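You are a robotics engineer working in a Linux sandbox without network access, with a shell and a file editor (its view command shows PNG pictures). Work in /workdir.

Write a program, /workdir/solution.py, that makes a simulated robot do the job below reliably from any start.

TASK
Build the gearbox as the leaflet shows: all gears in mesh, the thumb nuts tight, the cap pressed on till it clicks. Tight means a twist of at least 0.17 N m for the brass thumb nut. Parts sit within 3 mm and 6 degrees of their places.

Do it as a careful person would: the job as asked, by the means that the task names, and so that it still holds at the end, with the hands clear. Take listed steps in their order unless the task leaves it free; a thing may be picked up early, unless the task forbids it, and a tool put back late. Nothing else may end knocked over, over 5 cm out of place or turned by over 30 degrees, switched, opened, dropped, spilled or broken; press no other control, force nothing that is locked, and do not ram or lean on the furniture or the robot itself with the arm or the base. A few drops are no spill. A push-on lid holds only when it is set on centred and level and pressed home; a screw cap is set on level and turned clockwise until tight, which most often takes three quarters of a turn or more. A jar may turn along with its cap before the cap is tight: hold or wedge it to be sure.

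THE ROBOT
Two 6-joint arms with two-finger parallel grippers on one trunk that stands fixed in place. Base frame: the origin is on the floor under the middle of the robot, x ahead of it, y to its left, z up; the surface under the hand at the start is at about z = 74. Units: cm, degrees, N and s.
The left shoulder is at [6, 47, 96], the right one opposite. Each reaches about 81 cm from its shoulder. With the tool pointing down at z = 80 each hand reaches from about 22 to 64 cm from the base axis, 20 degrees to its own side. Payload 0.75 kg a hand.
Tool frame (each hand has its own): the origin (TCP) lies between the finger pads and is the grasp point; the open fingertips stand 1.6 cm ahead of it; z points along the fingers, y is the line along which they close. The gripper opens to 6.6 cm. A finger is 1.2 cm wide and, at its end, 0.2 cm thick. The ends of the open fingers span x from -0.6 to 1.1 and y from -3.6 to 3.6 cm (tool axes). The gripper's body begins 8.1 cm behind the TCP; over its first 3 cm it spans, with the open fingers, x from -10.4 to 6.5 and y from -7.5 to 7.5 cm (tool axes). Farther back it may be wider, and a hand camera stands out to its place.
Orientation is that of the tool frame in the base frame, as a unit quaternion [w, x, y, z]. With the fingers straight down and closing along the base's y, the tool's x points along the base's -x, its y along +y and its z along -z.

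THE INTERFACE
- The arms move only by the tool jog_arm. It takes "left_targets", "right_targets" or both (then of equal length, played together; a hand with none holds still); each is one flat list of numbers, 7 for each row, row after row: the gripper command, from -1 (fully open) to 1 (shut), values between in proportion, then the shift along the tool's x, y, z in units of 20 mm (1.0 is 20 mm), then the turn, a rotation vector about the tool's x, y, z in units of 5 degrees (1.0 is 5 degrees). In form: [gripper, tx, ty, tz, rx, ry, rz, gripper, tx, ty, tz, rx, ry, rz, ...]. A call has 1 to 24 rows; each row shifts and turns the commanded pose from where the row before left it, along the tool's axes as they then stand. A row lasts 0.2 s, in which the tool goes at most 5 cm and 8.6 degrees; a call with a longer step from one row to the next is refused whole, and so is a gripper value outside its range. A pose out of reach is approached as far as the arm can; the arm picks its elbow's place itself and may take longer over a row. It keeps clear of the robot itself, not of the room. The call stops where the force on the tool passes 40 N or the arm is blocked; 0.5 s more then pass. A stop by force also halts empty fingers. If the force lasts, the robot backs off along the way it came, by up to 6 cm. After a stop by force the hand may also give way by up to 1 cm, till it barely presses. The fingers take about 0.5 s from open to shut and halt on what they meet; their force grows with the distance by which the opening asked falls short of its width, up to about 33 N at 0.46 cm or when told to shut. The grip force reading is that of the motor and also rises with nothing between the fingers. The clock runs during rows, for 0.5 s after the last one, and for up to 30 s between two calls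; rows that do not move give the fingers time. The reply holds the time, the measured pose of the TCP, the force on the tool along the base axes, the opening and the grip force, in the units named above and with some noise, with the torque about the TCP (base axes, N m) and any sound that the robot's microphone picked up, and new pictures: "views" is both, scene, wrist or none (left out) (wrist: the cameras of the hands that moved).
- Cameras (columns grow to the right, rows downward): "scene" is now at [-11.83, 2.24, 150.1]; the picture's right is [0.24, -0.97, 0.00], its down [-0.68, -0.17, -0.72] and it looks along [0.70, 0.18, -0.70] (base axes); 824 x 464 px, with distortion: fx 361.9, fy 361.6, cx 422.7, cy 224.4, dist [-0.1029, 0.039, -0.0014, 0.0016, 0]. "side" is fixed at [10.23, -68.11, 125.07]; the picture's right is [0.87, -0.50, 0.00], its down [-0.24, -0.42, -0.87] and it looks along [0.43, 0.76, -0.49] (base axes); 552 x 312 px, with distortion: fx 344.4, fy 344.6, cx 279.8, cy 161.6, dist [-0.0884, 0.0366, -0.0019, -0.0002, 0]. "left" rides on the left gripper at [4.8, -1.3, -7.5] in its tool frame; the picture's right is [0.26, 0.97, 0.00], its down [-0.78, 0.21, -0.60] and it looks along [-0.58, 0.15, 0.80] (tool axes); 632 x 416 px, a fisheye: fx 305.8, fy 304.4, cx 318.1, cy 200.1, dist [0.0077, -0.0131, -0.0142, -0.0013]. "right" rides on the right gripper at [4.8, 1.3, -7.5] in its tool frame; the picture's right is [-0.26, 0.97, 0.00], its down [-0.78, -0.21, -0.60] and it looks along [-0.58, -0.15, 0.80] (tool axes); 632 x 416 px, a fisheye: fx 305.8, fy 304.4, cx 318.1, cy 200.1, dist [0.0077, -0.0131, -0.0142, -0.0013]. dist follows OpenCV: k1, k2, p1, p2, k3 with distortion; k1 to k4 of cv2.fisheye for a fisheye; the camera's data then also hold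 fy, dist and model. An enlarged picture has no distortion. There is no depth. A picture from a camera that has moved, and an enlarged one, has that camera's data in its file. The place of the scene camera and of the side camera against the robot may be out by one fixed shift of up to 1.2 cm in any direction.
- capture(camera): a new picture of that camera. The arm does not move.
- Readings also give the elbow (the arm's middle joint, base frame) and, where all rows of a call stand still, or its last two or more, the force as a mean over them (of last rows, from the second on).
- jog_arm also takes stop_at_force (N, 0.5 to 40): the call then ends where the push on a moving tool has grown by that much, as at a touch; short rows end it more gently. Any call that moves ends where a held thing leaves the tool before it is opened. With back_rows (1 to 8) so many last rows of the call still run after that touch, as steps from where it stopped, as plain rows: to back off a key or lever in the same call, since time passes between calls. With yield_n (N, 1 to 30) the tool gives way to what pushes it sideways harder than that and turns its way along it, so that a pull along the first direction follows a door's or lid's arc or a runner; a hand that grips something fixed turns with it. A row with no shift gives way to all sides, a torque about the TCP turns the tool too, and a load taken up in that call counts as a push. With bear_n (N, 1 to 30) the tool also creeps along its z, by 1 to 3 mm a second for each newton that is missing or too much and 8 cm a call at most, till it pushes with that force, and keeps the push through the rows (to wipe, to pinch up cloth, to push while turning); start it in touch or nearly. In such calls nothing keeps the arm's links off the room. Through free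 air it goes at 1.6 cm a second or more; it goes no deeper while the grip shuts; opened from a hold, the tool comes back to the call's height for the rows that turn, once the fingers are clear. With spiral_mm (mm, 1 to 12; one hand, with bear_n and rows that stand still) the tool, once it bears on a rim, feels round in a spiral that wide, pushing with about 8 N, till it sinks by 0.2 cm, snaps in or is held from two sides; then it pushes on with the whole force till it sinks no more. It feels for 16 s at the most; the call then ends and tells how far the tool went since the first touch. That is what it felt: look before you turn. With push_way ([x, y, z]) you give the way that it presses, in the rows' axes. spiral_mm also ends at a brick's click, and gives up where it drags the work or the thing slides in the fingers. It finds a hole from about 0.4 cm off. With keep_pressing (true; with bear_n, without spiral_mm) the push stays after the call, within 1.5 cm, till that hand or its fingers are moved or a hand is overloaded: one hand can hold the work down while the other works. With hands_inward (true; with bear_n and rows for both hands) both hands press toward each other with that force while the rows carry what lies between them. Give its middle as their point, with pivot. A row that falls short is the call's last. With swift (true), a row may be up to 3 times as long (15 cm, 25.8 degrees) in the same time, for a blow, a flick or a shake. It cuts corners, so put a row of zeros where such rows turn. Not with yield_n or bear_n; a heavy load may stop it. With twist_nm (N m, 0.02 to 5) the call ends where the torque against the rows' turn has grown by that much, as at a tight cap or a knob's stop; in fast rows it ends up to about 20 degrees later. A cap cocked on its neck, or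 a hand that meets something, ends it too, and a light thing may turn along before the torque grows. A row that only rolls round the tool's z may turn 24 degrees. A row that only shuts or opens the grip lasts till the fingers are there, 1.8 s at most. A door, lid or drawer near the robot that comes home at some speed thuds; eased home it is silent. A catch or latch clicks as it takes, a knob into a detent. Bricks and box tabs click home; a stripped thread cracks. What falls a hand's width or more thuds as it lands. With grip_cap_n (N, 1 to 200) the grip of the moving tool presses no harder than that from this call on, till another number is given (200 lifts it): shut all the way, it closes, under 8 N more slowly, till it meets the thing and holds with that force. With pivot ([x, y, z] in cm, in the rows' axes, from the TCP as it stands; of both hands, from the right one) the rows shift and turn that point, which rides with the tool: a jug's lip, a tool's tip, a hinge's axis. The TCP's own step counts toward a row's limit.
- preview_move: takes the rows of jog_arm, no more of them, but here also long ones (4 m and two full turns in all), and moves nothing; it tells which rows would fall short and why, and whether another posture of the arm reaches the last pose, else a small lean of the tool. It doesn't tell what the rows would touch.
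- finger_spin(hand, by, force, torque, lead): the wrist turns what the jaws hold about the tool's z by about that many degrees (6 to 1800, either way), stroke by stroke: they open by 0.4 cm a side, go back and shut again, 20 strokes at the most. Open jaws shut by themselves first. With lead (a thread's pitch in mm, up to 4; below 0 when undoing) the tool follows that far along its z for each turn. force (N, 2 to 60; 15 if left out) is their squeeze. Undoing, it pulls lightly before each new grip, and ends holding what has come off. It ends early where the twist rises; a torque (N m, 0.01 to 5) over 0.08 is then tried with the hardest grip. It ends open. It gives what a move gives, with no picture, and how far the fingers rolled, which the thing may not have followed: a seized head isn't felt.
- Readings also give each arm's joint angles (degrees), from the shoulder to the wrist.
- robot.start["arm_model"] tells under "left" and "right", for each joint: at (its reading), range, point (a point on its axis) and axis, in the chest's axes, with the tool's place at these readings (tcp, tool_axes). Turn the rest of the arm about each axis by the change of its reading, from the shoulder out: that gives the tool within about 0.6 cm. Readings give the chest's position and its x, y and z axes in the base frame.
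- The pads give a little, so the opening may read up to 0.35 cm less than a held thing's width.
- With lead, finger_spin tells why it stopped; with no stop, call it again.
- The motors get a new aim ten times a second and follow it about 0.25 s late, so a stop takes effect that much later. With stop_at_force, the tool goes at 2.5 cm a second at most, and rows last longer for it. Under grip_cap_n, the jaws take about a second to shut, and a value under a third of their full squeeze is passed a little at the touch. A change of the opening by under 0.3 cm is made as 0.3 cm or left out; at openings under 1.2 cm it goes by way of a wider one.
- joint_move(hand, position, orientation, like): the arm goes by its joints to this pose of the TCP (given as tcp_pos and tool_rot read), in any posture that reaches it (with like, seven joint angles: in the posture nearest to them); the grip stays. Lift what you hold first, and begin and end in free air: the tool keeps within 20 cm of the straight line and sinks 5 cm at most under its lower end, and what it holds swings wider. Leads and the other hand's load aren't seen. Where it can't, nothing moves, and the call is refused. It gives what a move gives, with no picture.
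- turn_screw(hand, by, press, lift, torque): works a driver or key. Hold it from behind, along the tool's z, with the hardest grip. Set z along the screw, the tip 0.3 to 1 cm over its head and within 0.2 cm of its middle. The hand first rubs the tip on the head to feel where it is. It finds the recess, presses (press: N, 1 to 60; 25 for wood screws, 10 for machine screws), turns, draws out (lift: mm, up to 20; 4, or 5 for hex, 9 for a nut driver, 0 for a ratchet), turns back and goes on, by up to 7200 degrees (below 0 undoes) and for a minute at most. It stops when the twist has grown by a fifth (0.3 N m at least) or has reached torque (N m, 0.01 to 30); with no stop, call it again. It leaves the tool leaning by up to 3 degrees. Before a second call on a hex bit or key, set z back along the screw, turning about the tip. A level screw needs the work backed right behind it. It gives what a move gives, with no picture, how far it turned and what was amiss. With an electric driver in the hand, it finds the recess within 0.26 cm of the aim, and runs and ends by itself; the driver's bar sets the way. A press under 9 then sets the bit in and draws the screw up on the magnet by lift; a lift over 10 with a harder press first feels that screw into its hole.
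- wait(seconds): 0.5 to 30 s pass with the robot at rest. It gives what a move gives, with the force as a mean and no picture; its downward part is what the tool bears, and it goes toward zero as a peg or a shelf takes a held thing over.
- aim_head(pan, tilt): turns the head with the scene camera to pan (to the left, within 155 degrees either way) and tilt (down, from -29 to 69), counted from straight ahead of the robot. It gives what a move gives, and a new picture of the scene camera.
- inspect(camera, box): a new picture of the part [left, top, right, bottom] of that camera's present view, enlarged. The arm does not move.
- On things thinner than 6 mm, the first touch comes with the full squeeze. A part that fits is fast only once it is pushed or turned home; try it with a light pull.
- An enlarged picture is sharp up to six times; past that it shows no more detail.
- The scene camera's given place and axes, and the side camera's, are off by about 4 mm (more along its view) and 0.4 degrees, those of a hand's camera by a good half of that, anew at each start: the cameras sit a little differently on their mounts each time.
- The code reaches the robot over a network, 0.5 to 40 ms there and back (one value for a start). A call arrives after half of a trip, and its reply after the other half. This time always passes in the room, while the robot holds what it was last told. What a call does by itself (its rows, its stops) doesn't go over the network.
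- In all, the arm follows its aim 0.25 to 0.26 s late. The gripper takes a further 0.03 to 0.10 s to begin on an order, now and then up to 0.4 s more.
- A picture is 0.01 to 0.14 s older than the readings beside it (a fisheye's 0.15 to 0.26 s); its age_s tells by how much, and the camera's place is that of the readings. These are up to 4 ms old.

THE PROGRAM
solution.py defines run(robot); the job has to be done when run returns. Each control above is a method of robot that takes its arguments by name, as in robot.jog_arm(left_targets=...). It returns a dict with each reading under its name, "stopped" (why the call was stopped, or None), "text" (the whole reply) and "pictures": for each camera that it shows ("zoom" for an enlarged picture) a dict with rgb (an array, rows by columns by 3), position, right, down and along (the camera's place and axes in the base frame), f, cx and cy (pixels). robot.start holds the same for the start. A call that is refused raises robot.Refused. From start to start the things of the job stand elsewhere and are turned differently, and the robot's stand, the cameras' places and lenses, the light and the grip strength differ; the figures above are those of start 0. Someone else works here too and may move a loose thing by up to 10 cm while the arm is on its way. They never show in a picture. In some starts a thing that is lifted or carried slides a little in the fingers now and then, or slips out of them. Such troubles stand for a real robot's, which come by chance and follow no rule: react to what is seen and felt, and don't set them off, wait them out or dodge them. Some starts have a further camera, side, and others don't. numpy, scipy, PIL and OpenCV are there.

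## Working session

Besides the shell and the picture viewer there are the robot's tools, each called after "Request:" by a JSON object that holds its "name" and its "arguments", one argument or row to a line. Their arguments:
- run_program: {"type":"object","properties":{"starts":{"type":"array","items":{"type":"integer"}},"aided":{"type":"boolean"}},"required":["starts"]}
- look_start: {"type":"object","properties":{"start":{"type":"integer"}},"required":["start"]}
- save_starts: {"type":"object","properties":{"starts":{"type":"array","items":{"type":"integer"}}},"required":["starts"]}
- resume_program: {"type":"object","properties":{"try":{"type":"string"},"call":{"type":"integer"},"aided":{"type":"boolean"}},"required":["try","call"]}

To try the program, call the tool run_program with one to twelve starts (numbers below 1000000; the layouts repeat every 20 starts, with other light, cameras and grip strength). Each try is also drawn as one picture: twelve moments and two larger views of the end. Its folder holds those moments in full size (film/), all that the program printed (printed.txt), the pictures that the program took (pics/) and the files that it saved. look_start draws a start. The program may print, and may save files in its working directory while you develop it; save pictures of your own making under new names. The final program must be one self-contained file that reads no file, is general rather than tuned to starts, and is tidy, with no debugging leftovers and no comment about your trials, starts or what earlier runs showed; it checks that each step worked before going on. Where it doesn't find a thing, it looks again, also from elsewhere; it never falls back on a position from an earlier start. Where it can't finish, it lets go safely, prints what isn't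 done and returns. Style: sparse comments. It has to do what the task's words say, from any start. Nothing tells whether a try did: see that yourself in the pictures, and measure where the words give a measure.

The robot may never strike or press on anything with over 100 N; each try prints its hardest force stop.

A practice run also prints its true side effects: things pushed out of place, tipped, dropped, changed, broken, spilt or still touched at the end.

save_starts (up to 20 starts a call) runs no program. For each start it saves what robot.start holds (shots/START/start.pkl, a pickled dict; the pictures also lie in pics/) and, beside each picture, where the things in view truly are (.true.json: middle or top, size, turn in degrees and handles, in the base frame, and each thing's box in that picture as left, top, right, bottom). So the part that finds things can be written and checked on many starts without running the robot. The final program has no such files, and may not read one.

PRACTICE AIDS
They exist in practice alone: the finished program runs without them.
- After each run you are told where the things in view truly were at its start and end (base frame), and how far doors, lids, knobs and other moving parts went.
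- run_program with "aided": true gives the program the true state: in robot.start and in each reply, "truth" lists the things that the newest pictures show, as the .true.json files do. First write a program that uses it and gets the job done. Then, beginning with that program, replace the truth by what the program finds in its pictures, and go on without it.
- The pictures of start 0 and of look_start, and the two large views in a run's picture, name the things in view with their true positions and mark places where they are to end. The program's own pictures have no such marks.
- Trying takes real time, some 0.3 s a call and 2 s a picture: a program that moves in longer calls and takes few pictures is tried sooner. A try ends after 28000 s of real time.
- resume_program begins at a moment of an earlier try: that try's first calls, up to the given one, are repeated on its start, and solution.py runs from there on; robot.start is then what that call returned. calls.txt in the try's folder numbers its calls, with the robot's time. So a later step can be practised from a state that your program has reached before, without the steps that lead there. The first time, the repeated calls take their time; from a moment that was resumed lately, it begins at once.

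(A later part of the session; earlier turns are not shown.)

```bash
cd /workdir && cat src/g_bench.py
```

```text
COUNTS = dict(ring=1, cover=1, sun=1, crank=1, planet=3, bearing=4, cap=1, nut=3)
WIDTHS = dict(bearing=2.2, ring=1.43, planet=2.2, sun=1.9, cover=1.58, nut=2.35, crank=2.6, cap=2.0)
PINCH = np.array([0.3, 0, TIP])
TABLE, PEDESTAL = 74.0, 1.2
HEAD_AIMS = ((0, 55), (14, 50), (-14, 50))
LEANS = (0, 7, 14, 20, 25, 30)
PLATFORM = np.array([(x, y, z + 4 * (abs(y) > 38)) for y in np.arange(-60, 60, 1.5)
                     for x, z in ((17.6, 79), (17.6, 81), (17.6, 83.4), (15.6, 83.4), (13, 83.4), (10, 83.4))])
Plan = namedtuple('Plan', 'cost arm hand width target')


def grips(kind):
    """Where the fingertips may take a part, as poses in its frame; they close along y."""
    if kind == 'ring':
        return [pose(5.885 * heading(a) + 0.45 * Z, yaw=a + side) for a in range(5, 360, 10) for side in (90, -90)]
    if kind == 'cover':
        return [pose(2.5 * heading(a) + 1.3 * Z, yaw=a + side) for a in (0, 120, 240) for side in (0, 180)]
    if kind == 'crank':
        return [pose(0.15 * Z, yaw=side + a) for side in (0, 180) for a in (0, 15, -15)]
    height = dict(bearing=0.05, planet=1.35, sun=3.4, nut=0.25, cap=0.25)[kind]
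    return [pose(height * Z, yaw=a) for a in range(0, 360, 15)]


def holds(kind):
    """The grips of a part, each with its width and a surcharge; the crank's knob serves where its hub is hemmed in."""
    knob = [(T, 1.48, 4) for T in turns(pose((5, 0, 1.9)), 0) if kind == 'crank']
    return [(grip, WIDTHS[kind], 0) for grip in grips(kind)] + knob


def depth(shape, grip):
    """How far the fingertips come down beside a part on their last, slanting stretch."""
    near = np.linalg.norm(shape.points[:, :2] - grip[:2, 3], axis=1) < 1.5
    return min(shape.points[near, 2].max() - grip[2, 3], 1.8)


def hand_on(grip, lean):
    return grip @ pose(0.4 * abs(np.sin(np.radians(lean))) * Z, tool_down(0, lean)) @ pose(-PINCH)


def tool_yaw(T):
    return bearing_of(T[:3, 1]) - 90


def turns(T, period):
    return [T @ pose(yaw=a) for a in range(0, 360, period or 15)]


def effort(distance):
    """Roughly how awkward it is to work that far from a shoulder."""
    return (np.maximum(distance - 52, 0) / 8) ** 2 + np.maximum(distance - 63, 0) ** 2 / 2


def cheapest(option):
    return option[0]


def outside(outline, points):
    """How far points lie outside the convex hull of an outline, seen from above."""
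    sides = ConvexHull(outline[:, :2]).equations
    return (points[:, :2] @ sides[:, :2].T + sides[:, 2]).max(1)


class Part:
    """A part and its pose: on the table while loose, on the base once fitted."""

    def __init__(self, kind, T):
        self.kind, self.T, self.origin, self.shape = kind, T, T, SHAPES[kind]

    @property
    def place(self):
        return self.T[:3, 3]

    @property
    def points(self):
        return apply(self.T, self.shape.points[::3])


class Bench:
    """What lies where, and how the arms get about, look, take and let go."""

    def __init__(self, robot):
        self.robot = robot
        self.arms = [Arm(robot, 'left'), Arm(robot, 'right')]
        self.arms[0].partner, self.arms[1].partner = self.arms[::-1]
        self.loose, self.fitted, self.shunned = [], [], []
        self.clutter = self.strip = np.zeros((0, 3))
        self.rig = self.busy = self.top = self.load = self.pending = self.seat = self.head_error = self.errand = None

    @property
    def table(self):
        return self.rig.base[2, 3]

    @property
    def assembly(self):
        return alone('base') + [(part.shape, part.T) for part in self.fitted]

    @property
    def landmarks(self):
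        """The assembly, with only those edges that keep their places on the base."""
        return alone('base') + [(LANDMARKS[part.kind], part.T) for part in self.fitted]

    def of_kind(self, kind):
        return [part for part in self.fitted if part.kind == kind]

    def assembly_points(self):
        return np.vstack([apply(self.rig.base @ T, shape.points[::2]) for shape, T in self.assembly])

    def surroundings(self, skip=None):
        return np.vstack([PLATFORM, self.clutter] + [part.points for part in self.loose if part is not skip])

    def obstacles(self, skip=None):
        pending = [apply(self.rig.base, self.pending.points)] if self.pending and not skip else []
        return np.vstack([self.assembly_points(), self.surroundings(skip)] + pending)

    def rest_pose(self, arm):
        return pose((20, np.sign(arm.chain.shoulder[1]) * 40, 105), tool_down(0))

    def use(self, arm):
        """Clears the other arm out of the way."""
        if self.busy not in (None, arm):
            self.travel(self.busy, self.rest_pose(self.busy))
        self.busy = arm

    def start(self):
        """Finds the base, learns the errors of both arms on it and surveys the table."""
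        for arm in self.arms:
            arm.jump(self.rest_pose(arm))
        self.busy = None
        for aim in HEAD_AIMS:
            view = panorama(self.robot, *aim)
            found = Chart(view, TABLE).find('base', 1)
            if found:
                break
        else:
            raise Setback('the base is not to be seen')
        self.rig = Rig(self.arms, found[0])
        for arm in self.arms:
            self.calibrate(arm)
        self.use(None)
        view = panorama(self.robot, *aim)
        self.head_error = self.rig.base @ inv(self.find_base(view).T)
        self.survey(view)

    def calibrate(self, arm):
        self.use(arm)
        arm.grip, middle, seen = -0.3, self.rig.base[:3, 3] + Z, 0
        azimuth = arm.azimuth(middle)
        for turn, lean in [(0, 25), (35, 24), (-35, 24), (0, 6)] * 2:
            poses = [pose(middle - back * heading(azimuth + 0.6 * turn) + 14 * Z, tool_down(azimuth + turn, lean))
                     for back in range(7, 30)]
            arm.move(min(poses, key=lambda T: arm.stretch(T) > 56))
            seen += self.rig.see_base(arm, arm.look(middle, 11), self.assembly) is not None
            if seen == 4:
                break
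        else:
            raise Setback('the hand camera does not find the base')
        arm.open(2.4)
        support = self.rig.see_fingers(arm, arm.look(apply(arm.tool, (0.3, 0, 0.5)), 3.2))
        log('calibrated', arm.side, seen, round(support, 2), arm.error, self.rig.state[30:])  #dbg

    def find_base(self, view):
        """Fits the base, with what is on it, to a picture of the head camera."""
        base = self.rig.base
        view, sigma = view.crop(base[:3, 3], 24), [1, 1, 1 if self.head_error is None else 0.1, 0.3, 0.3, 5]
        near = view.locate(self.assembly, [base @ pose(yaw=a) for a in (-3, 0, 3)], 2.5, sigma, level=True)
        far = view.locate(self.assembly, [base @ pose(yaw=a) for a in range(-60, 61, 3)], 12, sigma, level=True, keep=6)
        log(' find_base', near.support, far.support, difference(near.T, base), difference(far.T, base))  #dbg
        return far if far.support > near.support + 0.05 else near

    def survey(self, view=None, aim=HEAD_AIMS[0]):
        """Finds the base and all that lies loose on the table."""
        if view is None:
            self.use(None)
            view = panorama(self.robot, *aim)
        view.T = self.head_error @ view.T
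        fit = self.find_base(view)
        moved = difference(fit.T, self.rig.base)
        if fit.support > 0.3 and (norm(moved[:2]) > 0.7 or abs(moved[5]) > 2):
            self.rig.state[30:] += moved[[0, 1, 2, 5]] * (1, 1, 0, 1)
            self.rig.loosen(0.5, 2)
        chart, self.loose = Chart(view, self.table), []
        taken = [(self.rig.base[:3, 3], 7.5)]
        for kind, count in COUNTS.items():
            count -= len(self.of_kind(kind))
            for T in chart.find(kind, count, PEDESTAL * (kind == 'bearing'), taken) if count else []:
                self.loose.append(Part(kind, T))
                taken.append((T[:3, 3], min(SHAPES[kind].radius, 2) + 0.5))
        known = [self.assembly_points()] + [part.points for part in self.loose]
        stand = [np.r_[p, self.table] for part in self.loose if part.kind == 'bearing' for p in circle(2.3, part.place, 8)]
        if len(stand) > len(self.strip):
            self.strip = np.array(stand)
        if self.top is None:
            self.top = chart.raster([np.vstack(known)], 0)
        area = chart.raster([np.vstack([chart.cells[self.top] + (0, y) for y in (0, 22)])], 1)
        self.clutter = chart.clutter(known + [self.strip], area)
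        self.chart = chart
        log('survey', [(p.kind, p.place[:2].round(1).tolist()) for p in self.loose])  #dbg

    def clearance(self, T, solids, points):
        near = points[np.abs(points[:, :2] - T[:2, 3]).max(1) < 20]
        P = apply(inv(T), near[near[:, 2] > min(apply(T, s.corners)[:, 2].min() for s in solids) - 0.05])
        return min(solid.distance(P).min() for solid in solids) if len(P) else 9.0

    def strain(self, arm, T, gap, points):
        """How awkward a pose of the tool is: far out, twisted, close to things or like one that has just failed."""
        stretch = arm.stretch(T)
        if stretch > 59 or abs(wrap(tool_yaw(T) - arm.azimuth(T[:3, 3]))) > 140:
            return np.inf
        swivel, bend, roll = arm.chain.wrist(T)
        if swivel > 75 or bend < 13 or roll > 150:
            return np.inf
        room = self.clearance(T, hand_solids(round(gap, 1)), points)
        posture = max(stretch - 53, 0) ** 2 / 8 + (max(25 - bend, 0) / 8) ** 2 + (swivel / 90) ** 2 + 0.3 * (roll / 90) ** 2
        failed = sum(max(1.6 - norm(rotvec(inv(T) @ S)) / 25, 0) for other, S in self.shunned
                     if other is arm and norm(S[:3, 3] - T[:3, 3]) < 6.5)
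        return posture + failed + 0.3 * max(1.5 - room, 0) + 8 * max(0.45 - room, 0) + 25 * max(0.12 - room, 0)

    def plan(self, part, targets):
        """The least awkward way to take a part and to bring it to one of the target poses."""
        points, known = self.obstacles(part), {}

        def strain(arm, T, gap):
            key = (arm.side, gap, np.rint(T * 50 + 0.123).astype(int).tobytes())
            if key not in known:
                known[key] = self.strain(arm, T, gap, points)
            return known[key]

        best = Plan(np.inf, None, None, None, None)
        for arm, lean, (grip, width, surcharge) in product(self.arms, LEANS, holds(part.kind)):
            hand = hand_on(grip, lean)
            first = surcharge + 0.6 * (lean / 20) ** 2 + strain(arm, part.T @ hand, width + 1.3)
            first += 4 * max(depth(part.shape, grip) * abs(arm.slope(part.place) @ (part.T @ hand)[:3, 1]) - 0.65, 0)
            for target in targets if first < best.cost else []:
                cost = first + strain(arm, target @ hand, width + 0.7)
                if cost < best.cost:
                    best = Plan(cost, arm, hand, width, target)
        return best

    def travel(self, arm, goal):
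        """Up, across and down to `goal`, no higher than needed."""
        start, points, self.errand = arm.tool, self.obstacles(self.load), (arm, goal)
        solids = hand_solids(round(max(arm.gap, 3.3 * (1 - arm.grip)), 1))
        if self.load:
            edges = self.load.shape.points
            solids = solids + [Solid(apply(arm.held, np.vstack([edges, edges * (1, 1, 0)])[::3]))]
        a, b = (wrap(tool_yaw(T) - arm.azimuth(T[:3, 3])) for T in (start, goal))
        swing = b - a + wrap(arm.azimuth(goal[:3, 3]) - arm.azimuth(start[:3, 3]))
        untwisted = pose(goal[:3, 3], rot(-swing * Z) @ goal[:3, :3])
        way = []
        for share in np.linspace(0, 1, 4 * int(max(norm(goal[:3, 3] - start[:3, 3]) / 3.4, abs(swing) / 7.2)) + 5):
            T = between(start, untwisted, share)
            way.append(pose(T[:3, 3], rot(share * swing * Z) @ T[:3, :3]))
        for level in min(start[2, 3], goal[2, 3]) + np.arange(0, 30, 1.0):
            raised = [pose(max(level - T[2, 3], 0) * Z) @ T for T in way]
            if all(self.clearance(pose(-1.4 * Z) @ T, solids, points) > 0.9 for T in raised[::-1]):
                break
        log(' travel', arm.side, goal[:3, 3], 'level', round(level, 1))  #dbg
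        arm.move(raised[0], *raised[::4], goal)

    def see_base(self, arm, others=()):
        self.rig.loosen(0.3, 1.5)
        view = arm.look(self.rig.base[:3, 3] + 2.5 * Z, 7.5)
        before = self.rig.base  #dbg
        support = self.rig.see_base(arm, view, self.landmarks, others)
        log(' base', support, difference(self.rig.base, before)[[0, 1, 5]])  #dbg
        snap('base', view, self.landmarks, self.rig.base, others)  #dbg
        if support is None:
            raise Setback('the base is not where it was')
        return view

    def spot(self, arm, part):
        """Measures a loose part with the hand camera."""
        shape, period = part.shape, PERIODS[part.kind]
        view = arm.look(apply(part.T, shape.middle + Z * shape.height / 2), max(shape.radius, shape.height / 2) + 1.6)
        guesses = [part.T @ pose(yaw=a) for a in (np.arange(-12, 13, 2) if period else [0])]
        if part.kind == 'bearing':
            head = self.chart.view
            guesses = [pose(head.on_level(head.project(part.place), self.table + foot)) for foot in (0, PEDESTAL)]
        fit = view.locate(alone(part.kind), guesses, 1.5, [0.5, 0.5, 0.15, 0.3, 0.3, 4 if period else 0.01], level=True, keep=4)
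        log(' spot', part.kind, round(fit.support, 2), difference(fit.T, part.T))  #dbg
        snap('spot', view, alone(part.kind), fit.T)  #dbg
        if fit.support < 0.4:
            raise Setback(f'the {part.kind} is not where it was')
        part.T = pose(fit.T[:3, 3], yaw=yaw_of(fit.T))

    def take(self, arm, goal, width, height=1.1):
        """Brings the tool down to `goal` and closes the fingers on something that wide."""
        for _ in range(2):
            arm.line_up(goal, PINCH, 0.09, height)
            if -0.3 < arm.dip(goal, PINCH, 0.2, -0.05) < 0.4:
                break
        if arm.over(goal, PINCH) > 0.4:
            raise Setback('the fingers do not get down')
        arm.shut()
        log(' gap', arm.gap, (apply(arm.tool, PINCH) - apply(goal, PINCH)) * 10)  #dbg
        if not -0.5 < arm.gap - width < 0.35:
            raise Setback('the fingers missed')

    def pick(self, part, plan):
        arm, width = plan.arm, plan.width
        log('PICK', part.kind, part.place, 'cost', plan.cost, arm.side, 'lean', tilt_of(-plan.hand), 'stretch', arm.stretch(part.T @ plan.hand), arm.stretch(plan.target @ plan.hand))  #dbg
        self.use(arm)
        roomy = self.clearance(part.T @ plan.hand, hand_solids(round(width + 2.2, 1)), self.obstacles(part)) > 0.6
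        arm.grip = 1 - (width + (2.2 if roomy else 1.3)) / 3.3
        self.travel(arm, pose(4.5 * Z) @ part.T @ plan.hand)
        self.spot(arm, part)
        self.take(arm, part.T @ plan.hand, width, np.clip(part.shape.layers[0].z1 + 0.5, 1.2, 1.9))
        self.grasped(plan, part)
        arm.move(pose(2.5 * Z) @ arm.tool, pace=1.5)

    def grasped(self, plan, part):
        plan.arm.held = inv(plan.arm.tool) @ part.T
        plan.arm.held[1, 3] = inv(plan.hand)[1, 3]
        self.load = part

    def in_hand(self, arm):
        """Measures how the load sits in the fingers."""
        kind, shape = self.load.kind, self.load.shape
        view = arm.look(apply(arm.tool @ arm.held, shape.middle + Z * shape.height / 2), max(shape.radius, shape.height / 2) + 0.8)
        swings = [(0, a, 0) for a in (-8, -4, 0, 4, 8)] + [(a, 0, 0) for a in (-6, -3, 3, 6)]
        guesses = [arm.tool @ pose(PINCH, rot(swing)) @ pose(-PINCH) @ arm.held for swing in swings]
        guesses += [arm.tool @ arm.held @ pose(yaw=a) for a in (-12, -8, -4, 4, 8, 12) if PERIODS[kind]]
        sigma = [0.2, 0.2, 0.15, 3, 3, 4 if PERIODS[kind] else 0.01]
        fit = view.locate(alone(kind), guesses, 0.6, sigma, keep=5)
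        if fit.support < 0.47:
            swings = self.rig.random.normal(size=(300, 3)) * (4, 14, 6)
            guesses = [arm.tool @ pose(PINCH, rot(swing)) @ pose(-PINCH) @ arm.held for swing in swings]
            other = view.locate(alone(kind), guesses, 1.2, np.multiply(sigma, 2), keep=15)
            fit = other if other.support > fit.support + 0.04 else fit
        log(' hand', kind, round(fit.support, 2), arm.gap, difference(inv(arm.tool) @ fit.T, arm.held))  #dbg
        snap('hand', view, alone(kind), fit.T)  #dbg
        if fit.support < 0.35:
            raise Setback(f'the {kind} has slipped')
        turn = yaw_of(inv(arm.tool @ arm.held) @ fit.T)
        arm.held = inv(arm.tool) @ fit.T @ pose(yaw=wrap(turn, PERIODS[kind] or 1) - turn)

    def release(self, arm):
        self.load = None
        arm.relax()
        arm.open(arm.gap + 1.0)
        arm.rise(4.5)

    def put_down(self, arm, T):
        part = self.load
        self.travel(arm, pose(2 * Z) @ T @ inv(arm.held))
        with suppress(Setback):
            self.in_hand(arm)
        if tilt_of(arm.tool @ arm.held) > 6:
            arm.move(pose(2 * Z) @ T @ inv(arm.held), pace=1.5)
        arm.lower(pose(-0.1 * Z) @ T @ inv(arm.held), arm.held[:3, 3], 6, 0.6, np.inf)
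        rest = arm.tool @ arm.held
        part.T = pose(np.r_[rest[:2, 3], self.table], yaw=yaw_of(rest))
        self.release(arm)

    def free_spots(self, part, goal, keep_off=()):
        """Bare places from which a part is easily brought to `goal`, the best first, as a cost and the poses that fit."""
        chart, shape, cells = self.chart, part.shape, self.chart.cells.reshape(-1, 2)
        room = cKDTree(np.vstack([self.obstacles(part), self.strip])[:, :2]).query(cells, distance_upper_bound=5)[0]
        room = np.min([room] + [outside(outline, cells) for outline in keep_off], 0).reshape(chart.SIZE)
        usable = cv2.erode(np.uint8(chart.bare), np.ones((5, 5), np.uint8)) & cv2.dilate(np.uint8(self.top), np.ones((25, 25), np.uint8))
        room = np.where(usable, room, 0)
        spots = chart.cells[::4, ::4][room[::4, ::4] > 1.2]
        ways = [pose(yaw=yaw_of(part.T) + a) @ pose(-shape.middle) for a in range(0, 360, 15)]
        outline = shape.points[ConvexHull(shape.points[:, :2]).vertices] - shape.middle
        area = np.vstack([outline * k for k in (0.35, 0.7, 1)]) + shape.middle
        rooms = np.array([chart.at(room, spots[:, None] + apply(T, area)[:, :2]).min(1) for T in ways])
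        there = np.min([effort(np.maximum(arm.distance(spots), arm.distance(part.place))) for arm in self.arms], 0)
        onward = np.min([effort(np.maximum(arm.distance(spots), arm.distance(goal))) for arm in self.arms], 0)
        cost = there + onward + np.maximum(4.5 - rooms.max(0), 0) ** 2 / 5 + np.maximum(28 - spots[:, 0], 0) / 4
        cost += np.linalg.norm(spots - part.place[:2], axis=1) / 40
        best, chosen = [], []
        for k in np.argsort(cost):
            if rooms[:, k].max() > 1.0 and len(best) < 5 and all(norm(spots[k] - other) > 3 for other in chosen):
                least = max(1.0, min(rooms[:, k].max() - 1, 2.5))
                best.append((cost[k], [pose(np.r_[spots[k], self.table]) @ T for T, r in zip(ways, rooms[:, k]) if r > least]))
                chosen.append(spots[k])
        return best

    def relay(self, part, goal, keep_off=()):
        """Sets a part down where it is out of the way and in easy reach."""
        options = [(cost, self.plan(part, targets)) for cost, targets in self.free_spots(part, goal, keep_off)]
        cost, plan = min([(cost + plan.cost, plan) for cost, plan in options], key=cheapest, default=(np.inf, None))
        if cost > 30:
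            return False
        log('RELAY', part.kind, plan.target[:2, 3], cost)  #dbg
        self.pick(part, plan)
        self.put_down(plan.arm, plan.target)
        return True

    def park(self, arm):
        """Sets the load down on the nearest bare place."""
        part, points = self.load, self.obstacles(self.load)
        origin, part.T = pose(np.r_[part.origin[:2, 3], self.table], yaw=yaw_of(part.origin)), arm.tool @ arm.held
        spots = self.free_spots(part, self.rig.base[:3, 3]) + [(20 * (part.kind == 'bearing') + 2, turns(origin, PERIODS[part.kind]))]
        cost, T = min([(cost + self.strain(arm, T @ inv(arm.held), arm.gap + 1, points), T)
                       for cost, targets in spots for T in targets], key=cheapest)
        if cost == np.inf:
            raise Setback(f'there is no place for the {part.kind}')
        self.put_down(arm, T)
        self.pending = None

    def back_off(self, arm, carrying):
        with suppress(Setback):
            arm.relax()
        if arm is self.busy and not carrying and arm.grip > 0.9:
            with suppress(Setback):
                arm.open(arm.gap + 0.8)
        away = (arm is not self.busy) * 4 * heading(bearing_of(arm.tool[:3, 3] - self.rig.base[:3, 3]))
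        for pace in (1.5, 4.5, 4.5) if arm.tool[2, 3] < self.table + 14 else ():
            with suppress(Setback):
                arm.move(pose(max(pace - 0.2, 0) * Z) @ arm.tool, pose(6 * Z + away) @ arm.tool, pace=pace)
                break

    def withdraw(self):
        """Empties both hands and takes them away from the work, wherever they are."""
        for arm in sorted(self.arms, key=lambda arm: arm is self.busy):
            carrying = arm is self.busy and self.load is not None and arm.gap > WIDTHS[self.load.kind] / 2
            if arm is self.busy and not carrying:
                self.load = None
            if self.rig and (carrying or norm(arm.tool[:3, 3] - self.rest_pose(arm)[:3, 3]) > 4):
                self.back_off(arm, carrying)
                if carrying:
                    self.park(arm)
                with suppress(Setback):
                    self.travel(arm, self.rest_pose(arm))
            arm.jump(self.rest_pose(arm))
        self.busy = None
```

```bash
cd /workdir && sed -n 1,260p src/h_job.py
```

```text
# The seat's height on the base; over it, where a part meets its guide, counts as entered, is let go and counts as home;
# how far it may stray on the way down; the opening and the height on the part for pressing it home.
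Fitting = namedtuple('Fitting', 'seat entry entered release home stray press_gap press_height')
FITTINGS = dict(bearing=Fitting(1.33, 1.42, 1.1, 0.55, 0.17, 0.5, 1.25, 0.7),
                ring=Fitting(1.2, 2.5, 0.6, 0, 0.17, 0.6, 0.0, 1.19),
                planet=Fitting(1.3, 1.15, 0.45, 0, 0.23, 0.27, 1.2, 2.3),
                sun=Fitting(1.3, 1.25, 0.45, 0, 0.23, 0.25, 0.0, 7.2),
                cover=Fitting(2.5, 2.95, 1.6, 0, 0.17, 0.6, 3.0, 2.2),
                nut=Fitting(4.7, 1.15, 0.85, 0.55, 0.3, 0.27, 0, 0),
                crank=Fitting(6.7, 1.05, 0.45, 0, 0.3, 0.5, 1.8, 0.95),
                cap=Fitting(7.7, 0.8, 0.55, 0.3, 0.05, 0.45, 0.7, 1.3))
FOOTPRINT = [np.c_[box(*limits), np.zeros(4)] for limits in ((-7.1, 7.1, -7.1, 7.1), (-10.1, -7, -2, 2))]
STEPS = ['bearing'] * 4 + ['ring'] + ['planet'] * 3 + ['sun', 'cover'] + ['nut'] * 3 + ['crank', 'cap']
PUSH_FITS = ('bearing', 'cap')
TIGHT, PITCH, NUT_GAP = 0.17, 0.1, 3.05


def leading_corner(T):
    """The point of the fingertips that touches first when the tool comes down at the pose T."""
    return PINCH - 0.5 * X * np.clip(T[2, 0] / 0.09, -1, 1)


def sweep(arm, stud, stroke):
    """Points around the space that a hand over `stud` takes up while it rolls between the two angles of `stroke`."""
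    motor = polar(13.5, arm.azimuth(stud) - np.linspace(stroke[0] - 22, stroke[1] + 22, 30))
    rings = [(circle(r, n=48), z) for r, z in ((5, 4), (7, 6), (10, 8), (10, 10.5), (10, 13), (9, 16), (9, 19), (9, 23))]
    return stud + np.array([np.r_[p, z] for ring, z in rings + [(motor, z) for z in (10, 13, 16, 19)] for p in ring])


class Job(Bench):
    """The steps of the leaflet."""
    phase, clicks, station = 30, 0, None

    @property
    def heard(self):
        return sum(arm.clicks for arm in self.arms)

    def swept(self, station):
        return [np.vstack([apply(self.rig.base, outline), apply(station, outline)]) for outline in FOOTPRINT]

    def in_the_way(self, station):
        areas = self.swept(station)
        return [part for part in self.loose if min(outside(area, part.points).min() for area in areas) < 1.2]

    def choose_station(self, anew):
        """A place for the base between the arms, where every stud can be reached from straight above."""
        base, fixed, options = self.rig.base, np.vstack([self.strip, self.clutter]), []
        front = self.chart.cells[self.top][:, 0].min()
        for place in [base[:3, 3]] + [(x, y, self.table) for x in range(32, 46) for y in range(-12, 13)]:
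            station = pose(place, base[:3, :3])
            studs = np.min([arm.distance(apply(station, np.c_[STUDS, np.zeros(3)])) for arm in self.arms], 0)
            cost = 0.5 * effort(studs + 7).sum() + max(studs.max() - 56, 0) ** 2 + min(3 * max(abs(place[1]) - 2, 0), 15)
            shift = norm(station[:3, 3] - base[:3, 3])
            if anew and shift < 2:
                continue
            far = [arm.distance(station[:3, 3]) for arm in self.arms]
            for part in self.loose:
                direct = min(effort(max(d, arm.distance(part.place))) for d, arm in zip(far, self.arms))
                cost += 0.4 * min(direct, 2.5 + effort(min(far)))
            cost += 10 * max(0.8 - min(outside(area, fixed).min() for area in self.swept(station)), 0)
            cost += sum(1.2 + 0.5 * part.shape.radius for part in self.in_the_way(station)) + 3 * max(front + 6 - place[0], 0)
            options.append((cost + 0.08 * shift + 3.0 * (shift > 0), station))
        log('station', [(round(c, 1), T[:2, 3].round(1).tolist()) for c, T in sorted(options, key=cheapest)[:3]])  #dbg
        return min(options, key=cheapest)[1]

    def drag(self, station):
        """Tows the base by the post that leads the way or by the sun's shaft, or part of the way by its tab."""
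        base, near, others = self.rig.base, self.obstacles(), self.surroundings()
        way = station[:3, 3] - base[:3, 3]
        handles = [(pose(np.r_[p, 2.2], yaw=a), 1.29, 1.0) for p in STUDS for a in range(0, 360, 15)]
        handles += [(pose((-9.6, 0, 1.8), yaw=a), 0.85, min(1, 4 / norm(way))) for a in (90, -90)]
        handles += [(sun.T @ grip, WIDTHS['sun'], 1.0) for sun in self.of_kind('sun') for grip in turns(pose(4.6 * Z), 0)]
        options = []
        for grip, width, share in handles:
            lever = base[:3, :3] @ grip[:3, 3]
            skew = abs(np.cross(lever, way)[2]) / norm(way) / 4 + (lever @ way < -norm(way))
            for arm in self.arms:
                for lean in LEANS + (35, 40):
                    hand = hand_on(grip @ pose(lean / 60 * X), lean)
                    cost = skew + 0.4 * (lean / 20) ** 2 + self.strain(arm, base @ hand, width + 1.3, near)
                    if cost < 30:
                        cost += self.strain(arm, pose(share * way) @ base @ hand, width + 1.0, others)
                        options.append((cost, arm, hand, width, min(share, 7 / norm(way)) if lean > 14 else share))
        if not options:
            raise Setback('the base is out of reach')
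        cost, arm, hand, width, share = min(options, key=cheapest)
        log('DRAG', cost, arm.side, 'lean', tilt_of(-hand), 'width', width, way)  #dbg
        self.use(arm)
        arm.grip = 1 - (width + 1.3) / 3.3
        self.travel(arm, pose(5.5 * Z) @ base @ hand)
        self.see_base(arm)
        self.take(arm, self.rig.base @ hand, width)
        held, goal = inv(arm.tool) @ self.rig.base, pose(share * way) @ arm.tool
        self.rig.loosen(0.5, 5)
        arm.move(goal, pace=1.0)
        for _ in range(2):
            arm.shift((apply(goal, PINCH) - apply(arm.tool, PINCH)) * (1, 1, 0), 2)
        self.rig.state[30:32] = (arm.tool @ held)[:2, 3]
        self.release(arm)
        self.see_base(arm)

    def place_base(self, anew=False):
        for _ in range(12):
            station = self.choose_station(anew)
            if norm(station[:3, 3] - self.rig.base[:3, 3]) < 0.1:
                self.station = station[:3, 3]
                return
            blockers = self.in_the_way(station)
            for part in sorted(blockers, key=lambda part: -part.shape.height):
                if not self.relay(part, station[:3, 3], self.swept(station)):
                    raise Setback(f'there is no place for the {part.kind}')
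            if not blockers:
                self.drag(station)
                anew = False
            self.survey()
        raise Setback('the base does not get within reach')

    def seats(self, kind):
        """The poses on the base that the next part of this kind may take."""
        places, yaw, period = [(0, 0)], 0, PERIODS[kind]
        if kind == 'bearing':
            places = PINS
        elif kind == 'planet':
            places, yaw = PINS[1:], 15 - 3 * yaw_of(self.of_kind('ring')[0].T)
        elif kind == 'sun':
            phases = [15 - yaw_of(planet.T) for planet in self.of_kind('planet')]
            yaw, period = phases[0] + np.mean([wrap(phase - phases[0], 30) for phase in phases]), 30
        elif kind == 'cover':
            yaw = 30
        elif kind == 'nut':
            places = STUDS
        elif kind in ('crank', 'cap'):
            sun = self.of_kind('sun')[0].T
            places, yaw, period = [apply(sun, 6.5 * Z)[:2]], yaw_of(sun) + self.phase, 60 if kind == 'crank' else 0
        vacant = [p for p in places if all(norm(part.place[:2] - p) > 1 for part in self.of_kind(kind))]
        return [T for p in vacant for T in turns(pose(np.r_[p, FITTINGS[kind].seat], yaw=yaw), period)]

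    def fetch(self, kind):
        """Picks up the next part of a kind and holds it over its seat. Gives the arm and that seat."""
        targets = [self.rig.base @ seat for seat in self.seats(kind)]
        for aim in HEAD_AIMS:
            if not any(part.kind == kind for part in self.loose):
                self.survey(aim=aim)
        parts = [part for part in self.loose if part.kind == kind]
        if not parts:
            raise Setback(f'no {kind} is to be seen')
        part = min(parts, key=lambda part: norm(part.place - self.rig.base[:3, 3]))
        goal = min(targets, key=lambda T: norm(T[:3, 3] - part.place))[:3, 3]
        for bound in (3.5, 7, 12, np.inf):
            plan = self.plan(part, targets)
            log('plan', kind, plan.cost)  #dbg
            if plan.cost < bound + 2 * (kind == 'ring') or bound == np.inf or not self.relay(part, goal):
                break
        if plan.cost > 15:
            raise Setback(f'the {kind} is out of reach')
        seat = inv(self.rig.base) @ plan.target
        self.pick(part, plan)
        clear = max(FITTINGS[kind].entry + 2.4, self.height() - seat[2, 3] + 1.5 if kind in ('ring', 'cover', 'crank') else 0)
        self.travel(plan.arm, pose(clear * Z) @ plan.target @ inv(plan.arm.held))
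        return plan.arm, seat

    def height(self):
        return max(T[2, 3] + shape.height for shape, T in self.assembly)

    def measure(self, view, part, extra=(), lifts=()):
        """Fits a part that is on the base, perhaps lifted or cocked, to the picture. Gives the share of its edges found."""
        base, period = self.rig.base, PERIODS[part.kind]
        others = [(shape, base @ T) for shape, T in self.assembly if T is not part.T] + list(extra)

        def best(guesses, *sigma):
            fits = [view.refine(alone(part.kind), T, sigma + (5 if period else 0.01,), others) for T in guesses]
            return max(fits, key=lambda fit: fit.support)

        raised = [base @ pose(lift * Z) @ part.T for lift in lifts or [0]]
        sways = [0.24 * heading(a) for a in range(0, 360, 60) if part.kind in ('crank', 'cap')]
        turned = [pose(yaw=a) for a in (np.linspace(-1, 1, 5) * min(0.4 * period, 12) if period else [0])]
        guesses = [T @ turn for T in raised for turn in turned] + [T @ pose(sway) for T in raised for sway in sways]
        play = 0.1 if sways else 0.05
        fit = best(guesses, play, play, 0.5 if lifts else 0.03, 30 * play, 30 * play)
        if lifts and fit.support < 0.5:
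            cocked = [pose(R=rot(tilt * heading(a))) for tilt in (3.5, 8, 16) for a in range(0, 360, 60)]
            other = best([T @ tilt for T in raised for tilt in cocked], 0.08, 0.08, 0.5, 4, 4)
            fit = other if other.support > fit.support + 0.04 else fit
        log(' measure', part.kind, fit.support, offset(inv(base @ part.T) @ fit.T))  #dbg
        snap('m' + part.kind, view, alone(part.kind), fit.T, others)  #dbg
        if fit.support > 0.3:
            part.T = inv(base) @ fit.T
        return fit.support

    def see_shaft(self):
        """Measures where the top of the sun's shaft is and, while it is bare, how its hexagon is turned."""
        sun, = self.of_kind('sun')
        self.revisit(Part('cap', pose(apply(sun.T, 6.4 * Z))))
        self.see_base(self.busy)
        T, shaft = self.rig.base @ sun.T, [(SHAFT, pose(-5.4 * Z))]
        cranks = [(crank.shape, self.rig.base @ crank.T) for crank in self.of_kind('crank')]
        view = self.busy.look(apply(T, 6.3 * Z), 2.0)
        guesses = [T @ pose(5.4 * Z, yaw=a) for a in ([0] if cranks else range(0, 60, 5))]
        fit = view.locate(shaft, guesses, 0.7, [0.1, 0.1, 0.03, 1, 1, 5], cranks, level=True, keep=6)
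        log(' shaft', fit.support, offset(inv(guesses[0]) @ fit.T))  #dbg
        snap('shaft', view, shaft, fit.T, cranks)  #dbg
        if fit.support > 0.3:
            top = inv(self.rig.base) @ fit.T
            sun.T = pose(np.r_[apply(top, Z)[:2], FITTINGS['sun'].seat], yaw=yaw_of(top))

    def aim(self, arm, seat):
        """Looks at the load and the base. Gives the load's seat and the tool's pose for it."""
        kind = self.load.kind
        self.in_hand(arm)
        load = [(self.load.shape, arm.tool @ arm.held)]
        view = self.see_base(arm, load)
        for mate in self.of_kind(dict(planet='ring', sun='planet').get(kind)):
            self.measure(view, mate, load)
        seat = min(self.seats(kind), key=lambda T: norm(difference(T, seat) * np.repeat([20, 1], 3)))
        goal = self.rig.base @ seat @ inv(arm.held)
        if tilt_of(inv(arm.tool) @ goal) > 12 and self.strain(arm, goal, arm.gap + 0.7, self.obstacles(self.load)) > 12:
            raise Setback(f'the {kind} has turned in the fingers')
        return seat, goal

    def draw_back(self, arm, height):
        """Lifts the load off the base. A push fit that brings the base along is set down again, and False is given."""
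        low = arm.tool
        arm.relax()
        arm.rise(height)
        try:
            if self.load.kind in PUSH_FITS:
                self.see_base(arm, [(self.load.shape, arm.tool @ arm.held)])
        except Setback:
            log(' STUCK')  #dbg
            arm.lower(low, arm.held[:3, 3], 6, 0.6, np.inf)
            return False
        return True

    def insert(self, arm, seat):
        """Lowers the load onto its seat, drawing back and aiming anew where it does not enter."""
        kind = self.load.kind
        fitting = FITTINGS[kind]
        for tried in range(7):
            above, stray = arm.tool, fitting.stray + 0.01 * tried
            seat, goal = self.aim(arm, seat)
            foot, entry = arm.held[:3, 3], fitting.entry * Z
            if kind == 'cover' and tried % 2 == 0:
                entry = entry + self.rig.base[:3, :2] @ self.of_kind('sun')[0].place[:2] * 0.7
            elif kind == 'planet':
                entry = entry - self.rig.base[:3, :2] @ seat[:2, 3] * 0.015
            arm.line_up(pose(entry) @ goal, foot, 0.05)
            arm.dip(pose(entry) @ goal, foot, 0.08, 0.25)
            force, stride = (9, 0.3) if fitting.release else (6, 0.4)
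            with suppress(Setback):
                arm.lower(pose(fitting.release * Z) @ goal, foot, force, stride, stray)
            if arm.over(goal, foot) < fitting.entered and (arm.beside(goal, foot) < stray or not fitting.release):
                return seat
            log(' NOT IN')  #dbg
            self.phase += 20 * (kind == 'crank')
            if not self.draw_back(arm, above[2, 3] - arm.tool[2, 3]):
                return seat
        raise Setback(f'the {kind} does not go in')
```

```bash
cd /workdir && sed -n 260,500p src/h_job.py
```

```text
    def press(self, arm, part, seat, beyond):
        """Presses a part home with the fingertips."""
        fitting, turned = FITTINGS[part.kind], pose(R=arm.tool[:3, :3])
        corner = leading_corner(turned)
        goal = pose(apply(self.rig.base @ seat, fitting.press_height * Z)) @ turned @ pose(-corner)
        lift = part.place[2] - seat[2, 3]
        arm.open(fitting.press_gap)
        self.travel(arm, pose(max(lift + 2.5, 4.5 * (part.kind == 'cover')) * Z) @ goal)
        arm.line_up(pose(lift * Z) @ goal, corner, 0.07)
        arm.dip(pose(lift * Z) @ goal, corner, 0.1, 0.05)
        with suppress(Setback):
            if arm.lower(pose(-beyond * Z) @ goal, corner, 27, 0.15, 0.28) < 0.15 and self.heard == self.clicks:
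                arm.push(goal, corner, 18)
        log(' pressed', (apply(arm.tool, corner) - apply(goal, corner)) * 10)  #dbg
        arm.relax()
        arm.rise(4.5)

    def check(self, arm, part, seat):
        """How far a part that has been let go stands above its seat; infinite if it is not there."""
        view, last = self.see_base(arm, [(part.shape, self.rig.base @ part.T)]), part.T
        part.T = seat.copy()
        support = self.measure(view, part, lifts=list(np.arange(0, FITTINGS[part.kind].entry + 0.2, 0.25)))
        truth(part.kind); log(' place', part.kind, part.place, tilt_of(part.T))  #dbg
        if support < 0.3:
            part.T = last
            return np.inf
        return part.place[2] - seat[2, 3]

    def way_in(self, helper, arm, stud):
        """How the free hand gets onto the ring: the cost, a pose outside, the pose there and the stroke left to the other."""
        options = []
        for spot in apply(self.rig.base, np.c_[repeated(polar(5.95, np.array([60, 80, 100, 120])), 3), np.full(12, 2.4)]):
            for way in helper.azimuth(spot) + np.arange(-75, 76, 15) if norm(spot - stud) > 6.5 else []:
                for lean, roll in product((30, 38, 46, 54), range(-150, 151, 30)):
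                    touch = pose(spot, tool_down(way, lean)) @ pose(yaw=roll)
                    touch = touch @ pose(-leading_corner(touch))
                    low = min(apply(touch, solid.corners)[:, 2].min() for solid in PALM) - self.table
                    back = pose(7 * Z + 5 * (spot - stud) / norm(spot - stud)) @ touch
                    options.append((max(3 - low, 0) ** 2 + lean / 40, back, touch))
        best = (np.inf, None, None, None)
        for length in (167, 143, 119, 95):
            stroke = (-160, length - 160) if arm.side == 'left' else (160 - length, 160)
            points = np.vstack([self.obstacles(), sweep(arm, stud, stroke)])
            for cost, back, touch in options:
                cost += (167 - length) / 70
                for T in (pose(0.5 * Z) @ touch, pose(2 * Z) @ touch, back):
                    cost += self.strain(helper, T, 0, points) if cost < best[0] else 0
                if cost < best[0]:
                    best = cost, back, touch, stroke
        return best

    def steady(self, helper, back, touch):
        """Holds the base down with the free hand."""
        helper.grip, corner = 1.0, leading_corner(touch)
        self.travel(helper, back)
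        helper.line_up(touch, corner, 0.12, 0.7)
        helper.dip(touch, corner, 0.15, 0)
        if helper.lower(pose(-0.6 * Z) @ touch, corner, 9, 0.3) < 0.1:
            raise Setback('the free hand missed the ring')

    def run_down(self, arm, stroke, due, level, twist):
        """Turns the nut stroke by stroke, gently toward the end, until it resists. Gives the turn that is still due."""
        while due > -720:
            arm.regrip(stroke[0], NUT_GAP)
            sunk = level - arm.tool[2, 3]
            if abs(arm.gap - WIDTHS['nut']) > 0.35 or sunk > 0.55:
                raise Setback('the fingers lost the nut')
            try:
                arm.jog(arm.roll_rows(stroke[1], 23.9 if due > 520 else 8), twist_nm=twist)
            except Setback as stop:
                if 'torque' not in str(stop):
                    raise
                return due - (arm.q[5] * arm.chain.hand_of_roll - stroke[0])
            due -= np.ptp(stroke)
            log(' stroke', due, arm.gap, arm.reply[arm.side + '_wrist_torque'][2], arm.tool[:3, 3], arm.reply[arm.partner.side + '_contact_force'])  #dbg
            if abs(sunk) > 0.15:
                arm.shift(np.clip(sunk, -0.25, 0.25) * Z)
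        return due

    def wring(self, arm):
        """Turns the nut on in small steps until it is well tight. Gives the twist that it bore."""
        idle, torques = np.mean([arm.creep(2) for _ in range(4)]), [0]
        arm.shut()
        for _ in range(15):
            torques.append(arm.creep(3) - idle)
            twist = np.mean(sorted(torques)[-2:])
            if twist > TIGHT + 0.08 or twist > max(TIGHT + 0.04, torques[-1] + 0.08):
                break
        log(' twist', idle, np.array(torques), arm.gap, arm.reply[arm.side + '_finger_force'], arm.tool[:3, 3], arm.reply[arm.partner.side + '_contact_force'])  #dbg
        arm.open(NUT_GAP)
        return twist

    def access(self, nut, seat):
        """The cost, the hand that turns, the one that holds, the latter's two poses and the stroke."""
        stud, points, options = (self.rig.base @ seat)[:3, 3], self.obstacles(nut), []
        for arm, helper in (self.arms, self.arms[::-1]):
            cost = self.strain(arm, pose(stud + (0.7 + TIP) * Z, tool_down(arm.azimuth(stud))), NUT_GAP, points)
            if cost < 10:
                more, *way = self.way_in(helper, arm, stud)
                options.append((cost + more, arm, helper, *way))
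        return min(options, key=cheapest, default=[np.inf] * 6)

    def tighten(self, nut, seat):
        """Screws a nut home with one hand while the other holds the base."""
        cost, arm, helper, back, touch, stroke = self.access(nut, seat)
        if cost > 22:
            self.place_base(anew=True)
            raise Setback('the hands could not get at the nut')
        log('STEADY', cost, arm.side, stroke, apply(touch, PINCH), tilt_of(-touch), helper.chain.wrist(touch))  #dbg
        planned, lift = self.rig.base, max(nut.place[2] - seat[2, 3], 0)
        stud = (planned @ seat)[:3, 3]
        around = pose(stud + (max(lift + 0.2, 0.7) + TIP) * Z, tool_down(arm.azimuth(stud))) @ pose(-0.1 * X)
        self.use(arm)
        arm.grip = 1 - (NUT_GAP + 0.5) / 3.3
        self.travel(arm, pose(4.5 * Z) @ around)
        self.see_base(arm)
        moved = self.rig.base @ inv(planned)
        self.take(arm, moved @ around, WIDTHS['nut'], 1.6)
        arm.relax()
        arm.regrip(np.mean(stroke), NUT_GAP)
        self.steady(helper, moved @ back, moved @ touch)
        pressing, due = helper.command, lift / PITCH * 360
        for tried in range(6):
            if tried or lift > 0.05:
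                due = self.run_down(arm, stroke, due, (moved @ around)[2, 3], 0.09 + 0.015 * tried) - 45
            arm.open(NUT_GAP)
            if arm.tool[2, 3] - TIP < stud[2] + 0.45:
                arm.move(pose(0.5 * Z) @ arm.tool)
            helper.send([pressing])
            arm.jog(arm.roll_rows(np.mean(stroke) - 30))
            twist = self.wring(arm)
            if twist > TIGHT + 0.04 or due < -720:
                break
        helper.relax()
        helper.move(pose(1.5 * Z) @ helper.tool, moved @ back)
        self.travel(helper, self.rest_pose(helper))
        arm.rise(4.5)
        arm.jog(arm.roll_rows(0))
        if self.check(arm, nut, seat) > FITTINGS['nut'].home or twist < TIGHT + 0.04:
            raise Setback('the nut is not tight')
        print(f'nut tightened to {twist:.2f} N m')

    def revisit(self, part):
        """Brings a hand over a part that has been put on the base."""
        there = self.rig.base @ part.T
        plan = self.plan(Part(part.kind, there), [there])
        if plan.arm is None:
            raise Setback(f'the {part.kind} is out of reach')
        self.use(plan.arm)
        plan.arm.grip = 1 - (plan.width + 1.3) / 3.3
        self.travel(plan.arm, pose(4.5 * Z) @ there @ plan.hand)
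        return plan

    def deposit(self, arm, seat):
        self.clicks, self.seat, self.pending = self.heard, seat, Part(self.load.kind, seat)
        self.pending.origin = self.load.origin
        self.seat = self.insert(arm, seat)
        self.pending.T = inv(self.rig.base) @ arm.tool @ arm.held
        self.loose.remove(self.load)
        self.release(arm)

    def retake(self, part, plan):
        """Lifts a part that has not found its seat."""
        self.take(plan.arm, pose(0.2 * Z) @ self.rig.base @ part.T @ plan.hand, plan.width, 1.8)
        self.grasped(plan, Part(part.kind, self.rig.base @ part.T))
        self.load.origin = part.origin
        if not self.draw_back(plan.arm, FITTINGS[part.kind].entry + 2):
            self.release(plan.arm)
            raise Setback(f'the {part.kind} sticks')
        self.loose.append(self.load)

    def fit(self, kind):
        """Puts the next part of a kind on the base, unless one is there already, and brings it home."""
        entered, home = FITTINGS[kind].entered, FITTINGS[kind].home
        if sum(part.kind == kind for part in self.loose + self.fitted) == COUNTS[kind]:
            self.pending = None
        if norm(self.rig.base[:3, 3] - self.station) > 6:
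            self.place_base()
        if self.pending is None:
            if kind in ('cover', 'crank', 'cap'):
                self.see_shaft()
            self.deposit(*self.fetch(kind))
        else:
            plan = self.revisit(self.pending)
            if self.check(plan.arm, self.pending, self.seat) > entered + 0.25:
                self.retake(self.pending, plan)
                self.deposit(plan.arm, self.seat)
        arm, part, seat = self.busy, self.pending, self.seat
        lift = self.check(arm, part, seat)
        if lift > entered + 0.25:
            raise Setback(f'the {kind} is not on its seat')
        if kind == 'nut':
            self.tighten(part, seat)
        else:
            for beyond in (-0.05, 0, 0.1, 0.2, 0.3):
                if lift == np.inf or (self.heard > self.clicks if kind == 'cap' else lift < home):
                    break
                self.press(arm, part, seat, beyond)
                lift = self.check(arm, part, seat)
            if lift > home + 0.08 and not (kind == 'cap' and self.heard > self.clicks):
                raise Setback(f'the {kind} does not go home')
        self.fitted.append(part)
        self.pending = None

    def attempt(self, step, *arguments):
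        """Does a step, and after a setback clears the hands, looks anew and tries again."""
        self.shunned = []
        for tried in range(8):
            try:
                if tried:
                    self.withdraw()
                    if self.head_error is not None:
                        self.survey()
                return step(*arguments)
            except (Setback, self.robot.Refused, np.linalg.LinAlgError) as setback:
                print('setback:', setback)
                self.shunned += [self.errand] if self.errand else []
                log('SETBACK', setback)  #dbg
        raise Setback('it failed again and again')

    def build(self):
        self.attempt(self.start)
        self.attempt(self.place_base)
        checkpoint(self, 'base')  #dbg
        for kind in STEPS[len(self.fitted):]:
            self.attempt(self.fit, kind)
            checkpoint(self, kind)  #dbg


def run(robot):
    job = Job(robot)
    try:
        job.build()
        print('the gearbox is built')
    except Setback as setback:
        print(f'not done ({setback}):', ', '.join(STEPS[len(job.fitted):]))
    finally:
        with suppress(Setback, robot.Refused):
            job.withdraw()
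```

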